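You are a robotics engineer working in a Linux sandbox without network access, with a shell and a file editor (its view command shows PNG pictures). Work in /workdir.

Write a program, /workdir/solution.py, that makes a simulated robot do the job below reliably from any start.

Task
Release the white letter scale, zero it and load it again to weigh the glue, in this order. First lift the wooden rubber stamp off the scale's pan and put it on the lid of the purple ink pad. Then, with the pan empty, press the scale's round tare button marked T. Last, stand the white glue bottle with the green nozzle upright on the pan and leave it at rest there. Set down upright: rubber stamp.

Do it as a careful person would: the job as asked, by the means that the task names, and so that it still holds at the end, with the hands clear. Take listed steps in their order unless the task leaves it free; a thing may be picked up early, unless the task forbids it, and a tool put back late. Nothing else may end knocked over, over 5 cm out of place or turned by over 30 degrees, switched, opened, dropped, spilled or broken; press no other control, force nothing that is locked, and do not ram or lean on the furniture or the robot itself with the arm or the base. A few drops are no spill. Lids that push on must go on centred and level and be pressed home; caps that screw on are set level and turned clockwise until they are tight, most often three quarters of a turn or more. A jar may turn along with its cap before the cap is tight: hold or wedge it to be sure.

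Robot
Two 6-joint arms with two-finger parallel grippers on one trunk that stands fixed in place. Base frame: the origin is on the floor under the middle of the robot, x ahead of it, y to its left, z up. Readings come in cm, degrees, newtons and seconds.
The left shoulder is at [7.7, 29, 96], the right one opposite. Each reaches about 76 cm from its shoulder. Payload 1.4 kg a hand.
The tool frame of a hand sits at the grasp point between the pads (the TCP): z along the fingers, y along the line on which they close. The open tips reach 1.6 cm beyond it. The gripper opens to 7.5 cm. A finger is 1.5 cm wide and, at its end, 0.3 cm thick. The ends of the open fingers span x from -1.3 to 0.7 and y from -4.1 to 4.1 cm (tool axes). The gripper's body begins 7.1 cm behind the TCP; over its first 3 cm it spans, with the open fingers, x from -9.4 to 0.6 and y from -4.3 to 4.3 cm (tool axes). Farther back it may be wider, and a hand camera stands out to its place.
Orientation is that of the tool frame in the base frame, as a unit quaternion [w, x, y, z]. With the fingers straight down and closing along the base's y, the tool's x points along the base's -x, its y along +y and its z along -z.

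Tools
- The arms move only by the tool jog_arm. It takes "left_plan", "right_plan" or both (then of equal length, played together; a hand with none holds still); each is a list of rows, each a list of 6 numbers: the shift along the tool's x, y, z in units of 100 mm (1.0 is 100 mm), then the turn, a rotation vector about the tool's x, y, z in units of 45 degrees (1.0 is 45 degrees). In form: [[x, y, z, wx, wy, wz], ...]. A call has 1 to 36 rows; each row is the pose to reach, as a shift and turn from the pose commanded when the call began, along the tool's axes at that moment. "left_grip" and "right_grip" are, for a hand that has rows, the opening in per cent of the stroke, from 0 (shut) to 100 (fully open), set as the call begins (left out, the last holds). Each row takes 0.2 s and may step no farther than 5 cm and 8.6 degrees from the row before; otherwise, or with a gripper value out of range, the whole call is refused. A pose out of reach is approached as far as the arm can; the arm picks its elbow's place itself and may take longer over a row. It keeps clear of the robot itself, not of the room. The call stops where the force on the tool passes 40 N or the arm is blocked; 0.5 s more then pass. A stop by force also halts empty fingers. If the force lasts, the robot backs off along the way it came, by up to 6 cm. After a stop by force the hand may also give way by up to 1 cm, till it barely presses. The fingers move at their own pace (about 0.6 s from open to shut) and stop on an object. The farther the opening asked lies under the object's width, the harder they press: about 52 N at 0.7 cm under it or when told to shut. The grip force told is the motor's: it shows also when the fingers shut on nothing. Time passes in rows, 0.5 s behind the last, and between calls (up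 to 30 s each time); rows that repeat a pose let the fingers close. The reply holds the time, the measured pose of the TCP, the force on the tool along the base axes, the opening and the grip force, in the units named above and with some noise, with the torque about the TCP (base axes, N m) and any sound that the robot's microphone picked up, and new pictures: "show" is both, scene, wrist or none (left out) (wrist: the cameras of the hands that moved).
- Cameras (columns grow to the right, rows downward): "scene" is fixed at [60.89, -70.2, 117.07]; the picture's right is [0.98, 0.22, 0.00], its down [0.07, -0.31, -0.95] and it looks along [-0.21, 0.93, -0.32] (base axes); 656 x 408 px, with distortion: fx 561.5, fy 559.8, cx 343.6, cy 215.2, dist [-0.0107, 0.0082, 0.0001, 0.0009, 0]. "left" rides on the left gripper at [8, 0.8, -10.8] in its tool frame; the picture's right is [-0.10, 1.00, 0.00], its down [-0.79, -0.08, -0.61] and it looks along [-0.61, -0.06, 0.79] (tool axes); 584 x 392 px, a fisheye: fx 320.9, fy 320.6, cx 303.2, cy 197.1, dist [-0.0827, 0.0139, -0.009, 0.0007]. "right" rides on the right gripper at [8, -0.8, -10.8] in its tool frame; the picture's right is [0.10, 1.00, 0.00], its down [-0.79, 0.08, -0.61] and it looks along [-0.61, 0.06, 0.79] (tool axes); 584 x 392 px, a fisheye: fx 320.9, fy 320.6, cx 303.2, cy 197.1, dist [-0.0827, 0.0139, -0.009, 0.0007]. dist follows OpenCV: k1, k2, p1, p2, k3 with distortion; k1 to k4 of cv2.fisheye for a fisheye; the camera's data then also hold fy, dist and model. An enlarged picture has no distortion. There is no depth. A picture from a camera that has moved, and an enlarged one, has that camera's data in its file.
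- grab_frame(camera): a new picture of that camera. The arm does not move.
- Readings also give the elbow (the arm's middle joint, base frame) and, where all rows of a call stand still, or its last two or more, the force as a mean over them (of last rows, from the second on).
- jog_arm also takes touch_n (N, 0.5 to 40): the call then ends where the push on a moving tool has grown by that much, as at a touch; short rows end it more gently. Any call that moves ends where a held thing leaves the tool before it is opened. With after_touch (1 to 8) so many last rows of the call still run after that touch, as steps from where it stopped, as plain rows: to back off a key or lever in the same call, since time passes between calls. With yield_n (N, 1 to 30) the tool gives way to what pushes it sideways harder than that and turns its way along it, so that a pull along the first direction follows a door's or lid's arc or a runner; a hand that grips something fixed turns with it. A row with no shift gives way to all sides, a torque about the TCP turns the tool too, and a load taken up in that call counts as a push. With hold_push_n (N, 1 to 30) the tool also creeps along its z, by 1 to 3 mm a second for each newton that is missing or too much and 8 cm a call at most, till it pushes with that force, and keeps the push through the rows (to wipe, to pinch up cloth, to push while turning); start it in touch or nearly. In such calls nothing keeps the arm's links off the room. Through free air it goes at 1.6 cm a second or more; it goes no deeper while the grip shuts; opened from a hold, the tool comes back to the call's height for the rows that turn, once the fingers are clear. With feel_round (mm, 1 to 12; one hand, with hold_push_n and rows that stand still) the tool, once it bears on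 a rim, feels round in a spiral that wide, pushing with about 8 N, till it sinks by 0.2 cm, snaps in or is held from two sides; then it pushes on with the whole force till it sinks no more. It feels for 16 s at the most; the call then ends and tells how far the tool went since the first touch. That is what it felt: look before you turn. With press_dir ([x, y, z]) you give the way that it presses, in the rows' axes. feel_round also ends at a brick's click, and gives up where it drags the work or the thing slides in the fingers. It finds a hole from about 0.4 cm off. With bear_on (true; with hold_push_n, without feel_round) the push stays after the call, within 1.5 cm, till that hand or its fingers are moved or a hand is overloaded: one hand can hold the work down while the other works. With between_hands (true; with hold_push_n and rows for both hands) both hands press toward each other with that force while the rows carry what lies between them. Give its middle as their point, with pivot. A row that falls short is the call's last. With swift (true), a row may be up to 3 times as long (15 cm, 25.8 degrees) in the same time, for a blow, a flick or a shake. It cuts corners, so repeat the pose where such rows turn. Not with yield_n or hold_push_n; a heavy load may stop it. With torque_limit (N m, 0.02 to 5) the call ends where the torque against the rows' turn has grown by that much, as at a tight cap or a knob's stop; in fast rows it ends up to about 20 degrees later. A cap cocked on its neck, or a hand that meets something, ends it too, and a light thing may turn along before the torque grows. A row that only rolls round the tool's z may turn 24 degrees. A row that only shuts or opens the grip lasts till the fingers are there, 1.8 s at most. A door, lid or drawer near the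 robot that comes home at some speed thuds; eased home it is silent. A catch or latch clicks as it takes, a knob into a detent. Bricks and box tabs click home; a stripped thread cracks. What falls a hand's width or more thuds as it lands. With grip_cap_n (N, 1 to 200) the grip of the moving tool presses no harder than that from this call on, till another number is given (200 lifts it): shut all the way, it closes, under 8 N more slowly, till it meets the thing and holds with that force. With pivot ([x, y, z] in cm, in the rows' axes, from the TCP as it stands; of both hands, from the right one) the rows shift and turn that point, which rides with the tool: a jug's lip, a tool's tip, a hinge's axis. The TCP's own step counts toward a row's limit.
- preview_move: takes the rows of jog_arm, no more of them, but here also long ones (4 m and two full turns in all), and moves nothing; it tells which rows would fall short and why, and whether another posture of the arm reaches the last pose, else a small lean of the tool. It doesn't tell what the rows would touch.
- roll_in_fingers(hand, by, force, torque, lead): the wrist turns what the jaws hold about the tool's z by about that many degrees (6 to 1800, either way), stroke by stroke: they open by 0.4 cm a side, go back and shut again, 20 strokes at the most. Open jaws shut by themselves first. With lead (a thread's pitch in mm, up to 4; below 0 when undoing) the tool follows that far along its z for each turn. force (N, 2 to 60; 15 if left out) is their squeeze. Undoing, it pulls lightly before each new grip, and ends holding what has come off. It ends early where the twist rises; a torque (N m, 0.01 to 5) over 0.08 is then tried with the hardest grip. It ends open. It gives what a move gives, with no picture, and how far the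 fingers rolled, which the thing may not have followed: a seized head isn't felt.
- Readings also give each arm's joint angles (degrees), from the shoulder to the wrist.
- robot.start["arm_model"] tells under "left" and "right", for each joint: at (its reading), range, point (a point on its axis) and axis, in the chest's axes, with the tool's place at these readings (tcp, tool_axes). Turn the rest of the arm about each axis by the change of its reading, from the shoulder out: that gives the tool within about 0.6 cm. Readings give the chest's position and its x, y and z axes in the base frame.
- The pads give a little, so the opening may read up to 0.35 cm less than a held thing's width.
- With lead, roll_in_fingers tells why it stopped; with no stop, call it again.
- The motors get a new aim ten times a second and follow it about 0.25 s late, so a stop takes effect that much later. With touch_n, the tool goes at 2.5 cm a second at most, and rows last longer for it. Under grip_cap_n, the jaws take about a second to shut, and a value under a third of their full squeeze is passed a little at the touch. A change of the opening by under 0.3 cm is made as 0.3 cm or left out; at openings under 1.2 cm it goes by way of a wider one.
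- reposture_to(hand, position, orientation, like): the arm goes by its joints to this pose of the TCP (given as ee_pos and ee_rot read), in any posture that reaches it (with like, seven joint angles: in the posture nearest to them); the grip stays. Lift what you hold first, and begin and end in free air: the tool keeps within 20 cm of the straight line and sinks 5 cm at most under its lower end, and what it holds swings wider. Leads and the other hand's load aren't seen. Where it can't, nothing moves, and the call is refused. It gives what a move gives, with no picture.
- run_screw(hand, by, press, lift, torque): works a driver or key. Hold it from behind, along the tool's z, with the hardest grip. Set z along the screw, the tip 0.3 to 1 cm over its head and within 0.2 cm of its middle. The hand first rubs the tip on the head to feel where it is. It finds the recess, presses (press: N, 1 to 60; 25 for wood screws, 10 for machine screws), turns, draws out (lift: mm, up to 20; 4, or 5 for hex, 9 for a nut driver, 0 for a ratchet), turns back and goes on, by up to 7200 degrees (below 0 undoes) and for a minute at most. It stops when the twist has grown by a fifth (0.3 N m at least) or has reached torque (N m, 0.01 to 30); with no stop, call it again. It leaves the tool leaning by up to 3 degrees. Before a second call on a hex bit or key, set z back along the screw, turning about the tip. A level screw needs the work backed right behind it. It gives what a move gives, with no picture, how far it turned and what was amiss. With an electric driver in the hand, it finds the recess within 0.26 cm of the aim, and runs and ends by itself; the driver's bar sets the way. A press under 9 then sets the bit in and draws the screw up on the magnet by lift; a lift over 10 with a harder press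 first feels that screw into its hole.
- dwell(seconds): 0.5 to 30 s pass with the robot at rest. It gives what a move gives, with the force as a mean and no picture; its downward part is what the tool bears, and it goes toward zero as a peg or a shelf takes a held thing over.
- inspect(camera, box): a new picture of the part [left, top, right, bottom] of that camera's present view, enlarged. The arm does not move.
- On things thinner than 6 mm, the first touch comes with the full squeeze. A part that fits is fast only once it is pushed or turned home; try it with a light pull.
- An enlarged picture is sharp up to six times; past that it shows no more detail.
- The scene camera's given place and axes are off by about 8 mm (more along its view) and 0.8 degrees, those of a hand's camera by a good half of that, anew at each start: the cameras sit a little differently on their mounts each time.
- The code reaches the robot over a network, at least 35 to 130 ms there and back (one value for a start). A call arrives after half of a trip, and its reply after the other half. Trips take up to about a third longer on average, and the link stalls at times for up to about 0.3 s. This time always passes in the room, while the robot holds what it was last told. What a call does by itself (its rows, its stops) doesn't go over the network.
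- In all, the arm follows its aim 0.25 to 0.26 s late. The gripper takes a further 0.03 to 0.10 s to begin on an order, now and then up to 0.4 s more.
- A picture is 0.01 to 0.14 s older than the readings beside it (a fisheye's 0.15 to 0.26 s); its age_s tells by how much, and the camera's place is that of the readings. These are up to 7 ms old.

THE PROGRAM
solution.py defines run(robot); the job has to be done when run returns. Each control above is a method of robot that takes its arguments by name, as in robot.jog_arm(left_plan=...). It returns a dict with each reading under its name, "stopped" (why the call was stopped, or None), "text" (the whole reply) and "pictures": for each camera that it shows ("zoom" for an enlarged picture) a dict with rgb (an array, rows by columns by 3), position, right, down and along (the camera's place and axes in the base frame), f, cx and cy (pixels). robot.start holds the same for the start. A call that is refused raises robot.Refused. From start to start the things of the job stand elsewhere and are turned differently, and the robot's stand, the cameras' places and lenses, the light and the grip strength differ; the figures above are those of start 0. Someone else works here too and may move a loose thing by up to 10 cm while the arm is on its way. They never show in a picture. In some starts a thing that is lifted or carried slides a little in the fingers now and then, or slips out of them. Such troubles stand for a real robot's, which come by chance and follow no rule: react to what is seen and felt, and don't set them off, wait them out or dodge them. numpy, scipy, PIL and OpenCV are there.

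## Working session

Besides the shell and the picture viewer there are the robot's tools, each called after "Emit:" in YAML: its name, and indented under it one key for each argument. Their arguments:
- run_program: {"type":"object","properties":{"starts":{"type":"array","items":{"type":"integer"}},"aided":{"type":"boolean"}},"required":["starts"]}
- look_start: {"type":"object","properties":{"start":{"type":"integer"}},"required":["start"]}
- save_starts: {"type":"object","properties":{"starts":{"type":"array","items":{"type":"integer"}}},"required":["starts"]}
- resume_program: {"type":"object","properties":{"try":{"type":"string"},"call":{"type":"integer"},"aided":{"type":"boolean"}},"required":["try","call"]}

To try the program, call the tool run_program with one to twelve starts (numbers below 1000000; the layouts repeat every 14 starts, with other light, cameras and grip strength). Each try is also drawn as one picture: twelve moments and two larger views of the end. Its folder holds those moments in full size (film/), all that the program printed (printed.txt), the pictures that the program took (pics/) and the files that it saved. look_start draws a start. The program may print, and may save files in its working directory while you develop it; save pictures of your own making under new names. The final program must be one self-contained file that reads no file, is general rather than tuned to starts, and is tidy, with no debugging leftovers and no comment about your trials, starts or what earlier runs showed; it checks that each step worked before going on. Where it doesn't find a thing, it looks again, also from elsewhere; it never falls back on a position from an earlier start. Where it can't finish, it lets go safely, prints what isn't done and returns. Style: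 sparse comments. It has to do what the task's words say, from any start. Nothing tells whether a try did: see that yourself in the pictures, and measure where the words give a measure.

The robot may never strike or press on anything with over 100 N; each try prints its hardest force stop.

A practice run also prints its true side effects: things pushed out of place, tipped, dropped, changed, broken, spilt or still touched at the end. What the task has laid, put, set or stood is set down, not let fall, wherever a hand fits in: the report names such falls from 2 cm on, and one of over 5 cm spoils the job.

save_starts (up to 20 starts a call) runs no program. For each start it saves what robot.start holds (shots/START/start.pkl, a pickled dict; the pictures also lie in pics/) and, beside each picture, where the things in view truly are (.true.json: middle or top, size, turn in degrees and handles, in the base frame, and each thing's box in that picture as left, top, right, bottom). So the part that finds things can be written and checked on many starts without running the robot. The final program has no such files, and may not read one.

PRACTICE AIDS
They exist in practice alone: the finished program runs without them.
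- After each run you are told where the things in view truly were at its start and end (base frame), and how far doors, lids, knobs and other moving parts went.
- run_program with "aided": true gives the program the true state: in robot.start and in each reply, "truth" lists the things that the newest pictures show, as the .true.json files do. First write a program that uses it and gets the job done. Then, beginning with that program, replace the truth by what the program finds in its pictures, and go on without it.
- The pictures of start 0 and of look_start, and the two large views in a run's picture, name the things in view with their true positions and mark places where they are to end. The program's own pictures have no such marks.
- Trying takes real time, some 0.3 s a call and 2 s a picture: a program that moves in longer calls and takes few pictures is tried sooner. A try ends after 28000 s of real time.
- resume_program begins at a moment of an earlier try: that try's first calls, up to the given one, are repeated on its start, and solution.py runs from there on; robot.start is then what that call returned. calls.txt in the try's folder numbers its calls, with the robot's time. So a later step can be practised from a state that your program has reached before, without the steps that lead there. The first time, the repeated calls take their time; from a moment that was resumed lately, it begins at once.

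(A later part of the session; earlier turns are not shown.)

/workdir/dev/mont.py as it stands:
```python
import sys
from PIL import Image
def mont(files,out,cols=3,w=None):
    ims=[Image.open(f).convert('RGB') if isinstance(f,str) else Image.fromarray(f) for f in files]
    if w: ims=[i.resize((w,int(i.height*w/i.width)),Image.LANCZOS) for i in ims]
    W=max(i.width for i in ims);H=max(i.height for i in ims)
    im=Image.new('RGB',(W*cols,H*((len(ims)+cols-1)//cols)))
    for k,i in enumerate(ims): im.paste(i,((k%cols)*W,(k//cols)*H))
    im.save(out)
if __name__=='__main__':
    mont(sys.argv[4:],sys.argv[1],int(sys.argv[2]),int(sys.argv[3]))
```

```bash
cd /workdir; ls; wc -l dev/parts/*; cat dev/parts/10_geom.py dev/parts/20_view.py
```

```text
dev
pics
runs
shots
solution.py
start0
  121 dev/parts/10_geom.py
  113 dev/parts/20_view.py
  151 dev/parts/22_fit.py
  194 dev/parts/24_find.py
  158 dev/parts/30_arm.py
  737 total
"""Clear the letter scale, tare it and weigh the glue. Lengths in cm, angles in radians."""
import copy

import cv2
import numpy as np
from scipy.spatial.transform import Rotation

UP = np.array([0.0, 0.0, 1.0])
DEG = np.pi / 180


class Trouble(Exception):
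    pass


def unit(v):
    return np.asarray(v, float) / np.linalg.norm(v)


def rotm(v):
    return cv2.Rodrigues(np.asarray(v, float))[0]


def rotv(R):
    return cv2.Rodrigues(R)[0].ravel()


def proper(M):
    return Rotation.from_matrix(M).as_matrix()


def turn(a):
    return rotm(a * UP)


def wrap(a, period=2 * np.pi):
    return (a + period / 2) % period - period / 2


def heading(v):
    return np.arctan2(v[1], v[0])


def level(a):
    return np.array([np.cos(a), np.sin(a), 0.0])


def flat(v):
    return np.hypot(v[0], v[1])


def tool(azimuth, tilt):
    """Fingers leaning by tilt from straight down toward azimuth, closing along a level line."""
    z = np.sin(tilt) * level(azimuth) - np.cos(tilt) * UP
    y = level(azimuth + np.pi / 2)
    return np.column_stack([np.cross(y, z), y, z])


def ring(a, b, r, z, at=(0, 0), n=6):
    """Points round a level a-by-b rectangle with corner radius r."""
    out = []
    for k, (sx, sy) in enumerate([(1, 1), (-1, 1), (-1, -1), (1, -1)]):
        t = (k + np.linspace(0, 1, n)) * np.pi / 2
        out.append(np.c_[at[0] + sx * (a / 2 - r) + r * np.cos(t),
                         at[1] + sy * (b / 2 - r) + r * np.sin(t), np.full(n, z)])
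    return np.unique(np.vstack(out).round(5), axis=0)


def solid(*rings, at=(0, 0)):
    return np.vstack([ring(*r, at=at) for r in rings])


def lathe(*profile, at=(0, 0)):
    return solid(*[(d, d, d / 2, z) for d, z in profile], at=at)


def grid(*axes):
    return np.stack(np.meshgrid(*axes, indexing='ij'), -1).reshape(-1, len(axes))


# Shapes, each from the middle of its foot. A part is (convex points, map that is high inside, samples).
PAN_Z, LID_Z, CAP_Z = 1.8, 1.6, 15.3
PAN = np.array([0, 1.8, PAN_Z])
BUTTON = np.array([5.5, -8.6, 2.1])
DISPLAY = np.array([0, -8.55, PAN_Z])
STAMP_BOX = solid((5.2, 2.4, 0, 0), (5.2, 2.4, 0, 2.8))
SHAPES = {
    'scale': [(solid((16.5, 21.5, 1.75, 1.8), (16.85, 21.85, 1.93, 1.73), (17, 22, 2, 1.55),
                     (17, 22, 2, 1.4), (16.6, 21.6, 1.8, 1.2)), 'light', 160),
              (ring(6, 2.4, 0, PAN_Z, DISPLAY), 'dim', 28),
              (lathe((1.75, 1.8), (1.75, 2.05), at=BUTTON), 'dim', 16)],
    'stamp': [(solid((5.0, 2.2, .1, .4), (5.2, 2.4, .2, .55), (5.2, 2.4, .2, 2.6), (5.13, 2.33, .17, 2.73),
                     (4.9, 2.1, .1, 2.8)), 'wood', 70)],
    'pad': [(solid((11, 7.2, .1, 0), (11, 7.2, .1, LID_Z)), 'purple', 60),
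            (ring(8.1, 4.0, 0, LID_Z), 'light', 48)],
    'bottle': [(lathe((1.75, 16.4), (1.78, 17.3), (1.45, 18.0), (.58, 19.45), (.3, 19.6)), 'green', 40),
               (solid((7.0, 3.1, 1.5, 0), (7.7, 3.7, 1.8, .6), (7.7, 3.7, 1.8, 11.7), (7.4, 3.6, 1.8, 12.4),
                      (6.4, 3.3, 1.65, 13.1), (4.6, 3, 1.5, 13.7), (2.7, 2.6, 1.3, 14.15)), 'pale', 70)],
}


class Thing:
    def __init__(self, name, p, R):
        self.name, self.p, self.R = name, np.array(p, float), R

    def at(self, local):
        return local @ self.R.T + self.p

    def local(self, X):
        return (X - self.p) @ self.R

    @property
    def yaw(self):
        return heading(self.R[:, 0])

    def copy(self):
        return Thing(self.name, self.p, self.R)

    def points(self):
        return self.at(np.vstack([part[0] for part in SHAPES[self.name]]))


def camera_pose(picture):
    return (np.array(picture['position'], float),
            proper(np.column_stack([picture['right'], picture['down'], picture['along']])))


def ramp(x, lo, hi):
    return np.clip((x - lo) / (hi - lo), 0, 1)


class View:
    """A picture and its camera, whose stated pose is off by error: a turn about pivot, then a shift."""
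    arm = None

    def __init__(self, picture, c, R, pivot, error, cov):
        self.picture, self.rgb = picture, np.asarray(picture['rgb'])
        self.stated, self.pivot, self.cov = (c, R), pivot, cov
        self.white = np.percentile(self.rgb.reshape(-1, 3), 95, axis=0)
        self.maps = {}
        self.correct(error)

    def placed(self, error):
        W = rotm(error[:3])
        return self.pivot + error[3:] + W @ (self.stated[0] - self.pivot), W @ self.stated[1]

    def correct(self, error):
        self.error = error
        self.c, self.R = self.placed(error)

    def hand(self):
        return self.pivot + self.error[3:], rotm(self.error[:3]) @ self.tool_axes

    def pixels(self, X, pose=None):
        c, R = pose or (self.c, self.R)
        pic, (x, y, z) = self.picture, np.moveaxis((X - c) @ R, -1, 0)
        d = pic.get('dist')
        if pic.get('model') == 'fisheye':
            r = np.hypot(x, y) + 1e-9
            t = np.arctan2(r, z)
            s = np.minimum(t, 1.2) ** 2
            k = t * (1 + s * (d[0] + s * (d[1] + s * (d[2] + s * d[3])))) / r
            u, v = x * k, y * k
        else:
            z = np.maximum(z, 1e-2)
            u, v = x / z, y / z
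            if d is not None:
                s = np.minimum(u * u + v * v, 2)
                k = 1 + s * (d[0] + s * (d[1] + s * d[4]))
                u, v = (u * k + 2 * d[2] * u * v + d[3] * (s + 2 * u * u),
                        v * k + d[2] * (s + 2 * v * v) + 2 * d[3] * u * v)
        return np.stack([u * pic['f'] + pic['cx'], v * pic.get('fy', pic['f']) + pic['cy']], -1)

    def rays(self, uv):
        pic, uv = self.picture, np.atleast_2d(uv)
        u, v = (uv[:, 0] - pic['cx']) / pic['f'], (uv[:, 1] - pic['cy']) / pic.get('fy', pic['f'])
        z = np.ones(len(u))
        if pic.get('model') == 'fisheye':
            d, r = pic['dist'], np.hypot(u, v) + 1e-9
            t = r
            for _ in range(10):
                s = np.minimum(t, 1.2) ** 2
                t = r / (1 + s * (d[0] + s * (d[1] + s * (d[2] + s * d[3]))))
            z = r / np.tan(t)
        D = np.c_[u, v, z] @ self.R.T
        return D / np.linalg.norm(D, axis=1)[:, None]

    def on_level(self, uv, z):
        D = self.rays(uv)
        return self.c + D * ((z - self.c[2]) / np.minimum(D[:, 2], -1e-3))[:, None]

    def sample(self, image, uv, outside=0.0):
        shape = uv.shape[:-1]
        uv = np.clip(uv, -9, 9000).astype(np.float32).reshape(-1, 2)
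        n = len(uv)
        uv = np.resize(uv, (-(-n // 1024), 1024, 2))
        out = cv2.remap(image, uv, None, cv2.INTER_LINEAR, borderValue=(outside,) * 3)
        return out.reshape(-1, *image.shape[2:])[:n].reshape(shape + image.shape[2:])

    def outline(self, P, n):
        """n points on the silhouette of the convex set P, their pixels and outward normals."""
        D = P - self.c
        U = D / np.linalg.norm(D, axis=1)[:, None]
        axis = unit(U.mean(0))
        if (U @ axis).min() < .2:
            axis = -UP
        e1 = unit(np.cross(axis, [.3, .9, .1]))
        plane = np.c_[D @ e1, D @ np.cross(axis, e1)] / np.maximum(D @ axis, 1e-2)[:, None]
        a = cv2.convexHull((plane * 1000).astype(np.float32), returnPoints=False).ravel()
        b = np.roll(a, -1)
        length = np.linalg.norm(U[a] - U[b], axis=1) + 1e-12
        ends = np.r_[0, np.cumsum(length)]
        t = (np.arange(n) + .5) / n * ends[-1]
        i = np.searchsorted(ends, t) - 1
        edge = P[b[i]] - P[a[i]]
        X = P[a[i]] + edge * ((t - ends[i]) / length[i])[:, None]
        uv = self.pixels(X)
        d = self.pixels(X + .01 * edge) - uv
        return X, uv, np.c_[d[:, 1], -d[:, 0]] / (np.linalg.norm(d, axis=1)[:, None] + 1e-12)

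    def cover(self, solids, grow=0):
        mask = np.zeros(self.rgb.shape[:2], np.uint8)
        for P in solids:
            if ((P - self.c) @ self.R[:, 2]).max() > 0:
                cv2.fillPoly(mask, [np.clip(self.outline(P, 100)[1], -3000, 3000).round().astype(np.int32)], 1)
        return cv2.dilate(mask, np.ones((2 * grow + 1,) * 2, np.uint8)) > 0


def scene_view(picture, error=None, cov=None):
    c, R = camera_pose(picture)
    if error is None:
        error, cov = np.zeros(6), np.diag([.6 * DEG] * 3 + [.6] * 3) ** 2
    return View(picture, c, R, c, error, cov)
```

```bash
cd /workdir; cat dev/parts/22_fit.py dev/parts/24_find.py
```

```text
def gripper_solids(width):
    """Convex pieces of the hand in tool axes: two fingers, body, motor, camera."""
    def box(x, y, z):
        return grid(np.array(x, float), np.array(y, float), np.array(z, float))

    def finger(s):
        y = s * width / 2
        return np.vstack([box([-.6, .2], [y, y + s * .3], [1.6]), box([-1.3, .7], [y, y + s * .5], [.3]),
                          box([-8.6, 1.0], [y, y + s * 2.4], [-6.2]), box([-8.6, .8], [y, y + s * 2.0], [-7.1])])

    return [finger(1), finger(-1), box([-9.4, .6], [-4.5, 4.5], [-6.8, -10.1]),
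            box([-7.5, -1.3], [-3.1, 3.1], [-10.1, -26]), box([7.3, 10.7], [-1.9, 1.9], [-10.4, -13.8])]


def colour_map(view, name):
    if name not in view.maps:
        rgb = view.rgb.astype(np.float32) / view.white.astype(np.float32)
        r, g, b = np.moveaxis(cv2.GaussianBlur(rgb, (3, 3), .6), -1, 0)
        mean = (r + g + b) / 3
        if name in ('light', 'pale'):
            m = np.minimum(rgb.min(-1), 1.2)
        elif name == 'dim':
            m = 1 - colour_map(view, 'light')
        elif name == 'purple':
            m = ramp((b - g) / (b + g + .08), .005, .05) * ramp((r - g) / (r + g + .08), -.16, -.06)
        elif name == 'green':
            m = ramp((g - r) / (g + r + .08), .02, .14)
        elif name == 'red':
            m = ramp((r - g) / (r + g + .08), .17, .27)
        else:
            m = (ramp((g - b) / (g + b + .05) + .11 * np.minimum(mean, .9), .125, .185) * ramp(mean, .1, .17)
                 * ramp((r - g) / (r + g + .05), -.04, .02) * (1 - colour_map(view, 'red')))
        view.maps[name] = m.astype(np.float32)
    return view.maps[name]


def hidden(view):
    """Where the picture shows the camera's own hand or lies outside the lens's circle."""
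    if 'hidden' not in view.maps:
        mask = np.zeros(view.rgb.shape[:2], bool)
        if view.arm:
            p, R = view.hand()
            mask = view.cover([p + P @ R.T for P in gripper_solids(view.width)[:3]], 5 if view.arm.calibrated else 12)
            black = (view.rgb.max(-1) < 6).astype(np.uint8)
            rows, cols = np.indices(mask.shape)
            rim = np.hypot(cols - view.picture['cx'], rows - view.picture['cy']) > .8 * view.picture['f']
            if view.picture.get('model') == 'fisheye':
                mask |= rim & (cv2.dilate(black, np.ones((11, 11), np.uint8)) > 0)
        view.maps['hidden'] = mask
    return view.maps['hidden']


def blocked(view, thing, others):
    """1 where thing's outline can't be trusted: behind the hand or against another thing."""
    def hides(other):
        if thing.name in ('scale', 'pad'):
            return other.name in ('stamp', 'bottle')
        return other.name in ('stamp', 'bottle') and flat(other.p - view.c) < flat(thing.p - view.c)

    solids = [o.points() for o in others if o.name != thing.name and hides(o)]
    return (hidden(view) | view.cover(solids, 3)).astype(np.float32)


STEP = {'light': .15, 'dim': .08, 'pale': .15, 'wood': .3, 'purple': .3, 'green': .3}


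def find_edges(view, name, uv, normals, reach):
    """Offset along each normal to the best step down of the colour map, and whether there is one."""
    t = np.arange(-reach - 2, reach + 2.01, .5)
    profile = view.sample(colour_map(view, name), uv[:, None] + t[:, None] * normals[:, None], np.nan)
    drop = np.nan_to_num(profile[:, :-6] - profile[:, 6:])
    a, b, c, t = drop[:, :-2], drop[:, 1:-1], drop[:, 2:], t[4:-4]
    worth = np.where((b >= a) & (b >= c), np.minimum(b, 2.5 * STEP[name]) + .1 * b, 0)
    k = np.argmax(worth * (1 - .5 * (t / (reach + 1)) ** 2), 1)
    a, b, c, worth = (m[np.arange(len(k)), k] for m in (a, b, c, worth))
    return t[k] + .25 * np.clip((a - c) / (a - 2 * b + c - 1e-9), -1, 1), worth > STEP[name]


FIXED = np.zeros(6)
ON_TOP = np.array([0, 0, 20 * DEG, 3, 3, .03])
LOOSE = np.array([10 * DEG, 10 * DEG, 20 * DEG, 2, 2, 2])


def fit(view, things, others=(), reaches=(12, 8, 5, 3, 2), prior=None):
    """Fit the camera and things [(thing, spread of turn and shift)] to the picture's edges, in place.

    Each thing gets seen (visible share of its outline), agree (share of that on an edge) and parts
    (share of each part's whole outline on an edge).
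    """
    mean, cov = prior or (view.error, view.cov)
    starts = [thing.copy() for thing, _ in things]
    info = np.zeros((6 + 6 * len(things),) * 2)
    info[:6, :6] = np.linalg.inv(cov)
    info[6:, 6:] = np.diag(1 / np.maximum(np.concatenate([s for _, s in things]), 1e-4) ** 2)
    x = np.r_[view.error - mean, np.zeros(6 * len(things))]
    free = np.flatnonzero(np.r_[np.ones(6), np.concatenate([s for _, s in things])])
    info = info[np.ix_(free, free)]
    everything = [t for t, _ in things] + [o for o in others if all(o.name != t.name for t, _ in things)]

    def moved(x, i):
        d = x[6 + 6 * i:12 + 6 * i]
        return Thing(starts[i].name, starts[i].p + d[3:], rotm(d[:3]) @ starts[i].R)

    def misfit(x):
        camera = view.placed(mean + x[:6])
        return np.concatenate([((view.pixels(moved(x, i).at(P), camera) - uv) * normals).sum(1)
                               for i, (P, uv, normals, _, _) in enumerate(marks)])

    for reach in reaches:
        marks = []
        for thing, _ in things:
            mask, rows, visible = blocked(view, thing, everything), [], []
            for P, name, n in SHAPES[thing.name]:
                X, uv, normals = view.outline(thing.at(P), n)
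                shown = view.sample(mask, uv + 3 * normals, 1.0) + view.sample(mask, uv - 3 * normals, 1.0) == 0
                offset, ok = find_edges(view, name, uv, normals, reach)
                visible.append((shown & ok).sum() if name == 'pale' else shown.sum())
                rows.append(np.c_[thing.local(X), uv + offset[:, None] * normals, normals][shown & ok])
            ends, rows = np.cumsum([len(r) for r in rows]), np.vstack(rows)
            marks.append((rows[:, :3], rows[:, 3:5], rows[:, 5:], np.array(visible), ends))
        for _ in range(3):
            r = misfit(x)
            J = np.column_stack([(misfit(x + 1e-4 * np.eye(len(x))[k]) - r) / 1e-4 for k in free])
            w = 1 / (1 + (r / max(.7, reach / 3)) ** 2) ** 2 / max(1.5, reach) ** 2
            total = J.T @ (w[:, None] * J) + info
            x[free] -= np.linalg.solve(total, J.T @ (w * r) + info @ x[free])
        view.correct(mean + x[:6])
        for i, (thing, _) in enumerate(things):
            thing.p, thing.R = moved(x, i).p, moved(x, i).R
    view.cov = np.linalg.inv(total)[:6, :6]
    close = np.split(np.abs(misfit(x)) < 1.3, np.cumsum([len(m[0]) for m in marks]))
    for (thing, _), hits, (_, _, _, visible, ends) in zip(things, close, marks):
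        counts = np.array([n for _, _, n in SHAPES[thing.name]])
        thing.agree, thing.seen = hits.sum() / max(visible.sum(), 1), visible.sum() / counts.sum()
        thing.parts = np.array([h.sum() for h in np.split(hits, ends[:-1])]) / counts
    view.surprise = np.sqrt(x[:6] @ info[:6, :6] @ x[:6])


def take_white(view, scale, others=()):
    """Take the scale's top as the picture's white."""
    uv = view.pixels(scale.at(grid(np.arange(-7, 7.1, 1), np.arange(-6, 9.1, 1), [PAN_Z])))
    uv = uv[view.sample(blocked(view, scale, others), uv, 1.0) == 0]
    if len(uv) < 20:
        return False
    colours = view.sample(view.rgb, uv).astype(float)
    order = np.argsort(colours.sum(1))
    view.white = np.maximum(np.median(colours[order[len(order) // 3:]], axis=0), 20)
    view.maps = {k: m for k, m in view.maps.items() if k == 'hidden'}
    return True


ZONE = (np.arange(26, 86, .6), np.arange(-45, 48, .6))
TOPS = np.arange(68, 90, 1.0)


def peaks(rows, count, apart):
    """The best of rows (score, x, y, ...), no two nearer than apart."""
    out = []
    for row in sorted(rows, key=lambda r: -r[0]):
        if len(out) < count and all(np.hypot(row[1] - o[1], row[2] - o[2]) > apart for o in out):
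            out.append(row)
    return out


def guess_scales(view, tops):
    """Bright rectangles of the scale's shape in a view from above, the likeliest first."""
    z, cell, n = np.median(tops), .5, 240
    middle = np.array([ZONE[0].mean(), ZONE[1].mean(), z])
    steps = (np.arange(n) - (n - 1) / 2) * cell
    uv = view.pixels(middle + np.dstack(np.meshgrid(steps, steps, [0])).reshape(n, n, 3))
    top = np.log(view.sample(colour_map(view, 'light'), uv) + .04)
    top[view.sample(hidden(view).astype(np.float32), uv, 1.0) > 0] = np.nan
    rows = []
    for yaw in np.arange(0, 180, 3.0):
        M = cv2.getRotationMatrix2D(((n - 1) / 2,) * 2, yaw, 1)
        image = cv2.warpAffine(top, M, (n, n), borderValue=np.nan)
        sides = []
        for axis, kernel in ((1, (1, 36)), (0, (26, 1))):
            rise = np.roll(image, -1, axis) - np.roll(image, 1, axis)
            sides.append([cv2.blur(np.nan_to_num(ramp(s * rise, .15, .9), nan=.25), kernel) for s in (1, -1)])
        for height in tops:
            k = (view.c[2] - z) / max(view.c[2] - height, 1)
            if not .6 < k < 1.6:
                continue
            a, b = round(8.5 * k / cell), round(11 * k / cell)
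            score = (np.roll(sides[0][0], a, 1) + np.roll(sides[0][1], -a, 1)
                     + np.roll(sides[1][0], b, 0) + np.roll(sides[1][1], -b, 0))
            i, j = np.unravel_index(np.argmax(score), score.shape)
            p = middle + turn(yaw * DEG) @ [steps[j], steps[i], 0]
            rows.append((score[i, j], *p[:2], yaw * DEG, view.c + (p - view.c) / k))
    return [Thing('scale', p - PAN_Z * UP, turn(yaw + flip))
            for score, _, _, yaw, p in peaks(rows, 4, 1.5) if score > 1.5 for flip in (0, np.pi)]


def guess(view, name, spots, others, rests=(np.eye(3),)):
    """Poses in which name's outline best parts its colours from the surroundings, the likeliest first."""
    keys = {'stamp': [('wood', [[0, 0, 1.5]], .5)],
            'pad': [('purple', lathe((6.2, LID_Z), (8.4, LID_Z))[::2], .2)],
            'bottle': [('green', [[0, 0, 17.0], [0, 0, 18.0]], .45), ('light', [[0, 0, 15], [0, 0, 13]], .22)]}
    for colour, offsets, least in keys[name]:
        values = view.sample(colour_map(view, colour), view.pixels(spots[:, None] + np.array(offsets)))
        spots = spots[values.mean(1) > least]
    mask = blocked(view, Thing(name, view.c, np.eye(3)), others)
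    tiles, rows = (spots[:, :2] // 8) @ [1, 100], []
    for tile in np.unique(tiles):
        group = spots[tiles == tile]
        centre = group.mean(0)
        for rest in rests:
            for yaw in np.arange(0, 180, 20 if name == 'bottle' else 10) * DEG:
                thing = resting(name, centre, turn(yaw) @ rest)
                score = 0
                for P, colour, n in SHAPES[name]:
                    X, _, normals = view.outline(thing.at(P), n // 2)
                    uv = view.pixels(X + (group - centre)[:, None])
                    d = np.maximum(1.5, .4 * view.picture['f'] / np.linalg.norm(X - view.c, axis=1))[:, None] * normals
                    drop = view.sample(colour_map(view, colour), uv - d) - view.sample(colour_map(view, colour), uv + d)
                    drop = np.clip(drop / (2.5 * STEP[colour]), -.3, 1)
                    score = score + np.where(view.sample(mask, uv, 1.0) > 0, .2, drop).mean(1)
                k = np.argmax(score)
                rows.append((score[k] / len(SHAPES[name]), *group[k], thing.R))
    return [resting(name, np.array(row[1:4]), row[4]) for row in peaks(rows, 3, 2) if row[0] > .25]


def resting(name, spot, R):
    """The thing turned by R, with its middle over spot and its lowest point at spot's height."""
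    thing = Thing(name, spot, R)
    if R[2, 2] < .99:
        P = (STAMP_BOX if name == 'stamp' else SHAPES[name][-1][0]) @ R.T
        thing.p = spot - np.r_[(P.min(0) + P.max(0))[:2] / 2, P[:, 2].min()]
    return thing


def filling(view, thing):
    """Share of the thing's first part that has its colour, where it is in sight."""
    P, colour, _ = SHAPES[thing.name][0]
    inside = view.cover([thing.at(P)]) & ~hidden(view)
    return colour_map(view, colour)[inside].mean() if inside.any() else 0.0


class World:
    """What is known of the four things, in a frame tied to the scale."""
    ENOUGH = {'scale': (.68, .2, .4), 'stamp': (.62, .5, .6), 'pad': (.62, .3, .3), 'bottle': (.62, .2, .6)}

    def __init__(self):
        self.things, self.white, self.table = {}, {}, None

    def __getitem__(self, name):
        return self.things[name]

    def support(self, spots, but=None):
        z = np.full(len(spots), self.table)
        for name, half, height in (('pad', [5.5, 3.6], LID_Z), ('scale', [8.5, 11], PAN_Z)):
            if name in self.things and name != but:
                z[(np.abs(self[name].local(spots)[:, :2]) < half).all(1)] = self.table + height
        return z

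    def spots(self, view, name):
        """Places where name could stand; none for the stamp where the scale or the pad would hide its foot."""
        spots = grid(*ZONE, [0.0])
        spots[:, 2] = self.support(spots, but=name)
        if name == 'stamp':
            sight = view.c - spots
            for rise in (.8, 1.5):
                over = spots + sight * (rise / np.maximum(sight[:, 2:], 1))
                keep = self.support(over) < over[:, 2]
                spots, sight = spots[keep], sight[keep]
        return spots

    def fits(self, view, thing):
        agree, seen, filled = self.ENOUGH[thing.name]
        return thing.agree > agree and thing.seen > seen and filling(view, thing) > filled

    def attempt(self, view, things, **options):
        """Fit copies of view and things; returns the view, then the things."""
        view, things = copy.copy(view), [(thing.copy(), spread) for thing, spread in things]
        fit(view, things, self.things.values(), **options)
        return (view, *[thing for thing, _ in things])

    def find_scale(self, view):
        tops = TOPS if self.table is None else self.table + PAN_Z + np.arange(-3, 3.1, 1)
        found = []
        for scale in guess_scales(view, tops):
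            trial = copy.copy(view)
            if take_white(trial, scale):
                for reaches in ((16, 12, 8, 5, 3, 2), (8, 5, 3, 3, 2)):
                    result = self.attempt(trial, [(scale, ON_TOP + [0, 0, 0, 0, 0, 5])], reaches=reaches)
                    if self.fits(*result) and result[1].seen > .5 and result[1].parts[1:].max() > .6:
                        found.append(result)
        return max(found, key=lambda r: r[1].agree * r[1].seen, default=None)

    def register(self, view, camera):
        """The view with its camera placed by the scale; view.placed_well tells whether that worked."""
        view.white, view.placed_well = self.white.get(camera, view.white), False
        known = self.things.get('scale')
        if known:
            take_white(view, known, self.things.values())
            tracked, scale = self.attempt(view, [(known, FIXED)])
            if scale.seen < .15 and camera in self.white:
                view.white = self.white[camera]
                view.maps = {}
                return view
            if self.fits(tracked, scale) and scale.agree > .85 and tracked.surprise < 5:
                return self.accept(tracked, camera)
        found = self.find_scale(view)
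        if found:
            placed, seen = found
            if not known:
                self.things['scale'], self.table = seen, seen.p[2]
                return self.accept(self.attempt(placed, [(seen, FIXED)], reaches=(2,))[0], camera)
            for target in (known, Thing('scale', np.r_[seen.p[:2], self.table], seen.R)):
                G = target.R @ seen.R.T
                W = G @ placed.R @ view.stated[1].T
                c = target.p + G @ (placed.c - seen.p)
                error = np.r_[rotv(W), c - view.pivot - W @ (view.stated[0] - view.pivot)]
                off = error - view.error
                if off @ np.linalg.solve(view.cov + np.diag([1e-4] * 3 + [.04] * 3), off) < 25:
                    placed.correct(error)
                    self.things['scale'] = target
                    return self.accept(self.attempt(placed, [(target, FIXED)], reaches=(3, 2),
                                                    prior=(view.error, view.cov))[0], camera)
        if known and self.fits(tracked, scale) and tracked.surprise < 5:
            return self.accept(tracked, camera)
        view.white, view.maps = self.white.get(camera, view.white), {}
        return view

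    def accept(self, view, camera):
        take_white(view, self['scale'], self.things.values())
        self.white[camera], view.placed_well = view.white, True
        return view

    def find(self, view, name, anywhere=True):
        """Follow name from where it was, else search for it; returns the view fitted along with it, or None."""
        results = []
        if name in self.things:
            results.append(self.attempt(view, [(self[name], ON_TOP)]))
        if anywhere and not any(self.fits(*r) and r[1].agree > .8 for r in results):
            results += [self.attempt(view, [(thing, ON_TOP)], reaches=(8, 5, 3, 3, 2))
                        for thing in guess(view, name, self.spots(view, name), self.things.values())]
        results = [r for r in results if self.fits(*r) and r[0].surprise < 4]
        if not results:
            return None
        view, self.things[name] = max(results, key=lambda r: r[1].agree * r[1].seen ** .5)
        return view
```

```bash
cd /workdir; cat dev/parts/30_arm.py; cat dev/off.py; cat dev/e3.py
```

```text
class Kinematics:
    USED = [0, 1, 3, 4, 5, 6]

    def __init__(self, start, hand):
        model = start['arm_model'][hand]
        axes, origin = np.array(start['chest axes']).T, np.array(start['chest position'])
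        self.q0 = np.radians(model['at'])[self.USED]
        self.limits = np.radians(model['range'])[self.USED]
        self.points = np.array(model['point'])[self.USED] @ axes.T + origin
        self.axes = np.array([unit(axes @ model['axis'][i]) for i in self.USED])
        self.p0 = axes @ model['tcp'] + origin
        self.R0 = proper(axes @ np.array(model['tool_axes']).T)

    def forward(self, q):
        """Tool place, tool axes and the Jacobian (turn, then shift)."""
        R, t, points, axes = np.eye(3), np.zeros(3), [], []
        for point, axis, a in zip(self.points, self.axes, q - self.q0):
            points.append(R @ point + t)
            axes.append(R @ axis)
            R = R @ rotm(axis * a)
            t = points[-1] - R @ point
        p, axes = R @ self.p0 + t, np.array(axes)
        return p, R @ self.R0, np.vstack([axes.T, np.cross(axes, p - np.array(points)).T])

    def inverse(self, p, R, q=None):
        q = self.q0 if q is None else q
        weight = np.array([20, 20, 20, 1, 1, 1])
        for _ in range(30):
            p1, R1, J = self.forward(q)
            e, J = weight * np.r_[rotv(R @ R1.T), p - p1], weight[:, None] * J
            if np.linalg.norm(e) < .05:
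                return q
            d = J.T @ np.linalg.solve(J @ J.T + np.eye(6), e)
            q = np.clip(q + d * min(1, .5 / np.abs(d).max()), *self.limits.T)
        return None

    def margin(self, q):
        """Angle left to the nearest joint limit or to a stretched elbow."""
        if q is None:
            return -1.0
        return min((q - self.limits[:, 0]).min(), (self.limits[:, 1] - q).min(), q[2] - 22 * DEG)


class Arm:
    """Moves in true poses: a Kalman filter on joint offsets and a shift corrects the readings."""

    def __init__(self, robot, hand):
        self.robot, self.hand, self.kin = robot, hand, Kinematics(robot.start, hand)
        self.state = np.zeros(9)
        self.cov = np.diag(np.r_[np.array([1, 1.2, 1.5, 2.5, 2.5, 3]) * DEG, 1, 1, 1] ** 2)
        self.q = self.kin.q0
        self.read(robot.start)
        self.aim = self.read_p, self.read_R
        self.opening = self.width
        c, R = camera_pose(robot.start['pictures'][hand])
        self.mount_p, self.mount_R = self.read_R.T @ (c - self.read_p), self.read_R.T @ R
        self.mount_shift = np.zeros(3)
        self.calibrated = False

    def read(self, reply):
        self.reply = reply
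        w, x, y, z = reply[self.hand + '_ee_rot']
        self.read_p = np.array(reply[self.hand + '_ee_pos'], float)
        self.read_R = Rotation.from_quat([x, y, z, w]).as_matrix()
        self.width = reply[self.hand + '_grip_width']
        self.force = np.array(reply[self.hand + '_ft_force'], float)
        q = np.radians(reply[self.hand + '_joint angles'])[Kinematics.USED]
        self.loosen(np.abs(q - self.q).max())
        self.q = q
        return reply

    def loosen(self, amount):
        self.cov = self.cov + np.diag(np.r_[np.array([.2, .2, .3, .8, .8, .8]) * DEG, .2, .2, .2] ** 2) * amount

    def model(self, q):
        return np.hstack([self.kin.forward(q)[2], np.eye(6)[:, 3:]])

    def pose(self):
        e = self.model(self.q) @ self.state
        return self.read_p + e[3:], rotm(e[:3]) @ self.read_R

    def reading_for(self, p, R):
        """The reading at which the hand truly has this pose, and the joint angles there."""
        q, found = self.q, None
        for _ in range(2):
            e = self.model(q) @ self.state
            goal = p - e[3:], rotm(-e[:3]) @ R
            found = self.kin.inverse(*goal, q)
            q = q if found is None else found
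        return goal, found

    def margin(self, p, R):
        return self.kin.margin(self.reading_for(p, R)[1])

    def view(self, picture):
        c, R = camera_pose(picture)
        axes = R @ self.mount_R.T
        H = self.model(self.q)
        view = View(picture, c + axes @ self.mount_shift, R, c - axes @ self.mount_p,
                    H @ self.state, H @ self.cov @ H.T)
        view.arm, view.tool_axes, view.width = self, axes, self.width
        return view

    def look(self):
        self.loosen(.1)
        return self.view(self.robot.grab_frame(camera=self.hand)['pictures'][self.hand])

    def learn(self, view):
        H = self.model(self.q)
        before = H @ self.cov @ H.T
        gain = self.cov @ H.T @ np.linalg.inv(before)
        self.state = self.state + gain @ (view.error - H @ self.state)
        self.cov = self.cov - gain @ (before - view.cov) @ gain.T

    def command(self, aims, step=3.0, hold=0, **options):
        """Run through aims (in readings) in even rows; returns why it stopped, if it did."""
        poses, (p, R) = [], self.aim
        for p1, R1 in aims:
            w = rotv(R1 @ R.T)
            n = int(max(1, np.ceil(np.linalg.norm(p1 - p) / step),
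                        np.ceil(np.linalg.norm(w) / (min(7, 3 * step) * DEG))))
            poses += [(p + (p1 - p) * k / n, rotm(w * k / n) @ R) for k in range(1, n + 1)]
            p, R = p1, R1
        poses += poses[-1:] * hold
        for k in range(0, len(poses), 36):
            p, R = self.aim
            rows = [np.r_[R.T @ (p1 - p) / 10, rotv(R.T @ R1) / (45 * DEG)].tolist() for p1, R1 in poses[k:k + 36]]
            stopped = self.read(self.robot.jog_arm(**{self.hand + '_plan': rows}, **options))['stopped']
            self.aim = poses[k:k + 36][-1]
            if stopped:
                self.aim = self.read_p, self.read_R
                return stopped
        return None

    def move(self, *poses, **options):
        return self.command([self.reading_for(*pose)[0] for pose in poses], **options)

    def nudge(self, p, R, gain=1.0, **options):
        """Shift the aim by what is missing to this pose, which carries the friction's lag along."""
        p1, R1 = self.reading_for(p, R)[0]
        shift, w = gain * (p1 - self.read_p), gain * rotv(R1 @ self.read_R.T)
        return self.command([(self.aim[0] + shift, rotm(w) @ self.aim[1])], **options)

    def settle(self, p, R, within=.15, tries=4, **options):
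        for _ in range(tries):
            p1, R1 = self.pose()
            if np.linalg.norm(p - p1) < within and np.linalg.norm(rotv(R @ R1.T)) < 1.2 * DEG:
                break
            if self.nudge(p, R, gain=.8, step=1.0, **options):
                return False
        return np.linalg.norm(p - self.pose()[0]) < within + .25

    def grip(self, width, hold=3, **options):
        self.opening = width
        options[self.hand + '_grip'] = float(np.clip(width / 7.5 * 100, 0, 100))
        return self.command([self.aim], hold=hold, **options)

import glob,pickle,json,sys,time
import numpy as np
np.set_printoptions(precision=2,suppress=True,linewidth=170)
exec(''.join(open(f).read() for f in sorted(glob.glob('/workdir/dev/parts/[123]*.py'))))
from mont import mont
class Fake:
    def __init__(s,start): s.start=start
def draw(v,things,grip=False,img=None,col=(255,0,255)):
    img=v.rgb.copy() if img is None else img
    S=[t.at(P) for t in things for P,_,_ in SHAPES[t.name]]
    if grip and v.arm: p,R=v.hand();S+=[p+P@R.T for P in gripper_solids(v.width)[:3]]
    for P in S:
        for p in v.outline(P,70)[1]:
            if abs(p).max()<3000: cv2.circle(img,(int(p[0]*16),int(p[1]*16)),12,col,-1,cv2.LINE_AA,4)
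    return img
def logs():
    for f in sorted(glob.glob('/workdir/runs/004_start*/log.pkl')): yield int(f.split('start')[1].split('/')[0]),pickle.load(open(f,'rb'))
def setq(a,l):
    a.loosen(np.abs(l['q']-a.q).max()+.1);a.q=l['q'];a.width=l['width']
def shot_truth(s):
    T={}
    for c in ['scene','left','right']:
        for t in json.load(open(f'/workdir/shots/{s}/pics/000_{c}.true.json'))['things']: T.setdefault(t['name'],t)
    return {n:Thing(n,T[m]['centre'][:2]+[T[m]['foot_top_z'][0]],turn(T[m]['yaw']*DEG)) for n,m in {'scale':'letter scale','stamp':'rubber stamp','pad':'ink pad','bottle':'glue bottle'}.items()}

def run(robot):
    import pickle
    np.set_printoptions(precision=2,suppress=True,linewidth=160)
    A={h:Arm(robot,h) for h in('left','right')};log=[];T={}
    def truth(r):
        for t in r.get('truth',[]): T[t['name']]=t
    truth(robot.start)
    def thing(n):
        t=T[{'scale':'letter scale','stamp':'rubber stamp','pad':'ink pad','bottle':'glue bottle'}[n]]
        return Thing(n,t['centre'][:2]+[t['foot_top_z'][0]],turn(t['yaw']*DEG))
    def rec(tag,a,r,cam):
        truth(r);log.append(dict(tag=tag,hand=a and a.hand,pic=r['pictures'][cam],q=a and a.q,width=a and a.width,things={n:(thing(n).p,thing(n).R) for n in SHAPES}))
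    def shot(tag,a): rec(tag,a,robot.grab_frame(camera=a.hand),a.hand)
    def zoom(tag,a,X,hw,hh):
        v=a.view(log[-1]['pic']) if log[-1]['pic'].get('model')=='fisheye' else a.view(log[-2]['pic'])
        u,w=v.pixels(X);rec(tag,a,robot.inspect(camera=a.hand,box=[int(max(0,u-hw)),int(max(0,w-hh)),int(min(584,u+hw)),int(min(392,w+hh))]),'zoom')
    def az(a,p): return heading(p-a.kin.points[0])
    def go(a,*poses):
        a.move(*poses);a.settle(*poses[-1],within=.4,tries=1)
    S=thing('scale');st=thing('stamp');pad=thing('pad');b=thing('bottle')
    park={'left':(np.array([27,32,101.]),tool(0,0)),'right':(np.array([27,-32,101.]),tool(0,0))}
    go(A['right'],park['right'])
    for h in('left','right'):
        a=A[h]
        def aimed(X,azi,tilt,dist):
            R=tool(azi,tilt*DEG);return X-dist*(R@unit([-8,0,12.4])),R
        pose=aimed(S.at(PAN),az(a,S.p),15,15);go(a,pose);shot('survey',a);zoom('tips',a,a.read_p+a.read_R@[0,0,1.6],130,60);survey=pose
        if h=='left':
            r=az(a,st.p);off=wrap(st.yaw-r,np.pi/2);off=np.clip(off,-30*DEG,30*DEG)
            R=tool(r+off,45*DEG);g=st.p+2.2*UP
            go(a,(g-10*R[:,2]+3*UP,R));shot('stamp far',a)
            go(a,(g-4.5*R[:,2]+1.5*UP,R));shot('stamp near',a)
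            R2=tool(az(a,pad.p),40*DEG);g2=pad.p+4*UP
            go(a,(g-11*R[:,2]+3*UP,R),(g2-10*R2[:,2]+3*UP,R2));shot('pad far',a)
            go(a,(g2-3*R2[:,2]+2*UP,R2));shot('pad near',a);go(a,(g2-10*R2[:,2]+3*UP,R2))
        else:
            g=S.at(BUTTON);R=tool(az(a,g),20*DEG)
            go(a,(g-12*R[:,2],R));shot('button far',a);a.grip(0)
            go(a,(g-5.5*R[:,2],R));shot('button near',a);go(a,(g-12*R[:,2],R));a.grip(7.5)
        g=b.p+CAP_Z*UP;R=tool(az(a,g),70*DEG)
        go(a,(g-18*level(az(a,g))+3*UP,tool(az(a,g),50*DEG)));shot('bottle far',a)
        go(a,(g-8*R[:,2],R));shot('bottle near',a);zoom('nozzle',a,g+2*UP,70,70)
        go(a,(g-18*level(az(a,g))+3*UP,R),park[h])
    pickle.dump(dict(start=robot.start,log=log),open('log.pkl','wb'))
```

```bash
cd /workdir; cat dev/t5.py; echo ----; cat dev/t8.py; echo ----; cat dev/mont.py; ls runs; ls runs/004_start4; nproc
```

```text
from off import *
out=[];keep=[]
for s,d in logs():
    A={h:Arm(Fake(d['start']),h) for h in('left','right')};white={}
    line=[]
    for l in d['log']:
        a=A[l['hand']];setq(a,l);v=a.view(l['pic']);T={n:Thing(n,*x) for n,x in l['things'].items()}
        if a.hand in white: v.white=white[a.hand]
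        if l['tag'] in('tips','nozzle'): keep.append((s,l['tag'],v,T));continue
        if take_white(v,T['scale'],T.values()): white[a.hand]=v.white
        e0=v.error.copy()
        fit(v,[(T[n],FIXED) for n in (['scale','pad']+['bottle']*('bottle' in l['tag']))],T.values(),reaches=(30,20,12,8,5,3,2) if l['tag']=='survey' else (12,8,5,3,2));a.learn(v)
        if l['tag']=='survey': line.append(f"\n {s} {a.hand} {np.degrees(v.error[:3]).round(1)} {v.error[3:].round(1)}")
        de=v.error-e0
        line.append(f"{np.degrees(np.linalg.norm(de[:3])):.1f}/{np.linalg.norm(de[3:]):.1f}/{T['scale'].agree:.1f}")
        keep.append((s,l['tag'],v,T))
        if s in(9,) and a.hand=='left' and l['tag']!='pad far': out.append(draw(v,T.values(),True))
    print(*line,end='')
pickle.dump(keep,open('keep.pkl','wb'))
mont(out,'a.png',3,520)
----
from off import *
import os
out=[]
for s in (map(int,sys.argv[1:]) if sys.argv[1:] else sorted(map(int,os.listdir('../shots')))):
    d=pickle.load(open(f'../shots/{s}/start.pkl','rb'));T=shot_truth(s);W=World();t0=time.time()
    v=W.register(scene_view(d['pictures']['scene']),'scene');line=[]
    if not v.placed_well: print(s,'NO SCALE');out.append(v.rgb);continue
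    S=W['scale'];line.append(f"{(S.p-T['scale'].p).round(1)} {np.degrees(wrap(S.yaw-T['scale'].yaw)):.0f} a{S.agree:.2f}");bad=False
    for n in('bottle','pad','stamp'):
        if not W.find(v,n): line.append(n+' MISSING');bad=True;continue
        e=np.linalg.norm(S.local(W[n].p)-T['scale'].local(T[n].p));a=np.degrees(wrap(W[n].yaw-S.yaw-T[n].yaw+T['scale'].yaw,np.pi))
        line.append(f"{n} {e:.1f} {a:.0f} a{W[n].agree:.2f}");bad|=e>1.5
    print(s,*line,f'{time.time()-t0:.1f}s','BAD'*int(bad),sep=' | ')
    if bad: out.append(draw(v,W.things.values()))
if out: mont(out[:6],'a.png',3,520)
----
import sys
from PIL import Image
def mont(files,out,cols=3,w=None):
    ims=[Image.open(f).convert('RGB') if isinstance(f,str) else Image.fromarray(f) for f in files]
    if w: ims=[i.resize((w,int(i.height*w/i.width)),Image.LANCZOS) for i in ims]
    W=max(i.width for i in ims);H=max(i.height for i in ims)
    im=Image.new('RGB',(W*cols,H*((len(ims)+cols-1)//cols)))
    for k,i in enumerate(ims): im.paste(i,((k%cols)*W,(k//cols)*H))
    im.save(out)
if __name__=='__main__':
    mont(sys.argv[4:],sys.argv[1],int(sys.argv[2]),int(sys.argv[3]))
002_start0
003_start1
004_start10
004_start11
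004_start12
004_start2
004_start4
004_start5
004_start8
004_start9
calls.txt
film
film.png
log.pkl
pics
printed.txt
solution.py
2
```

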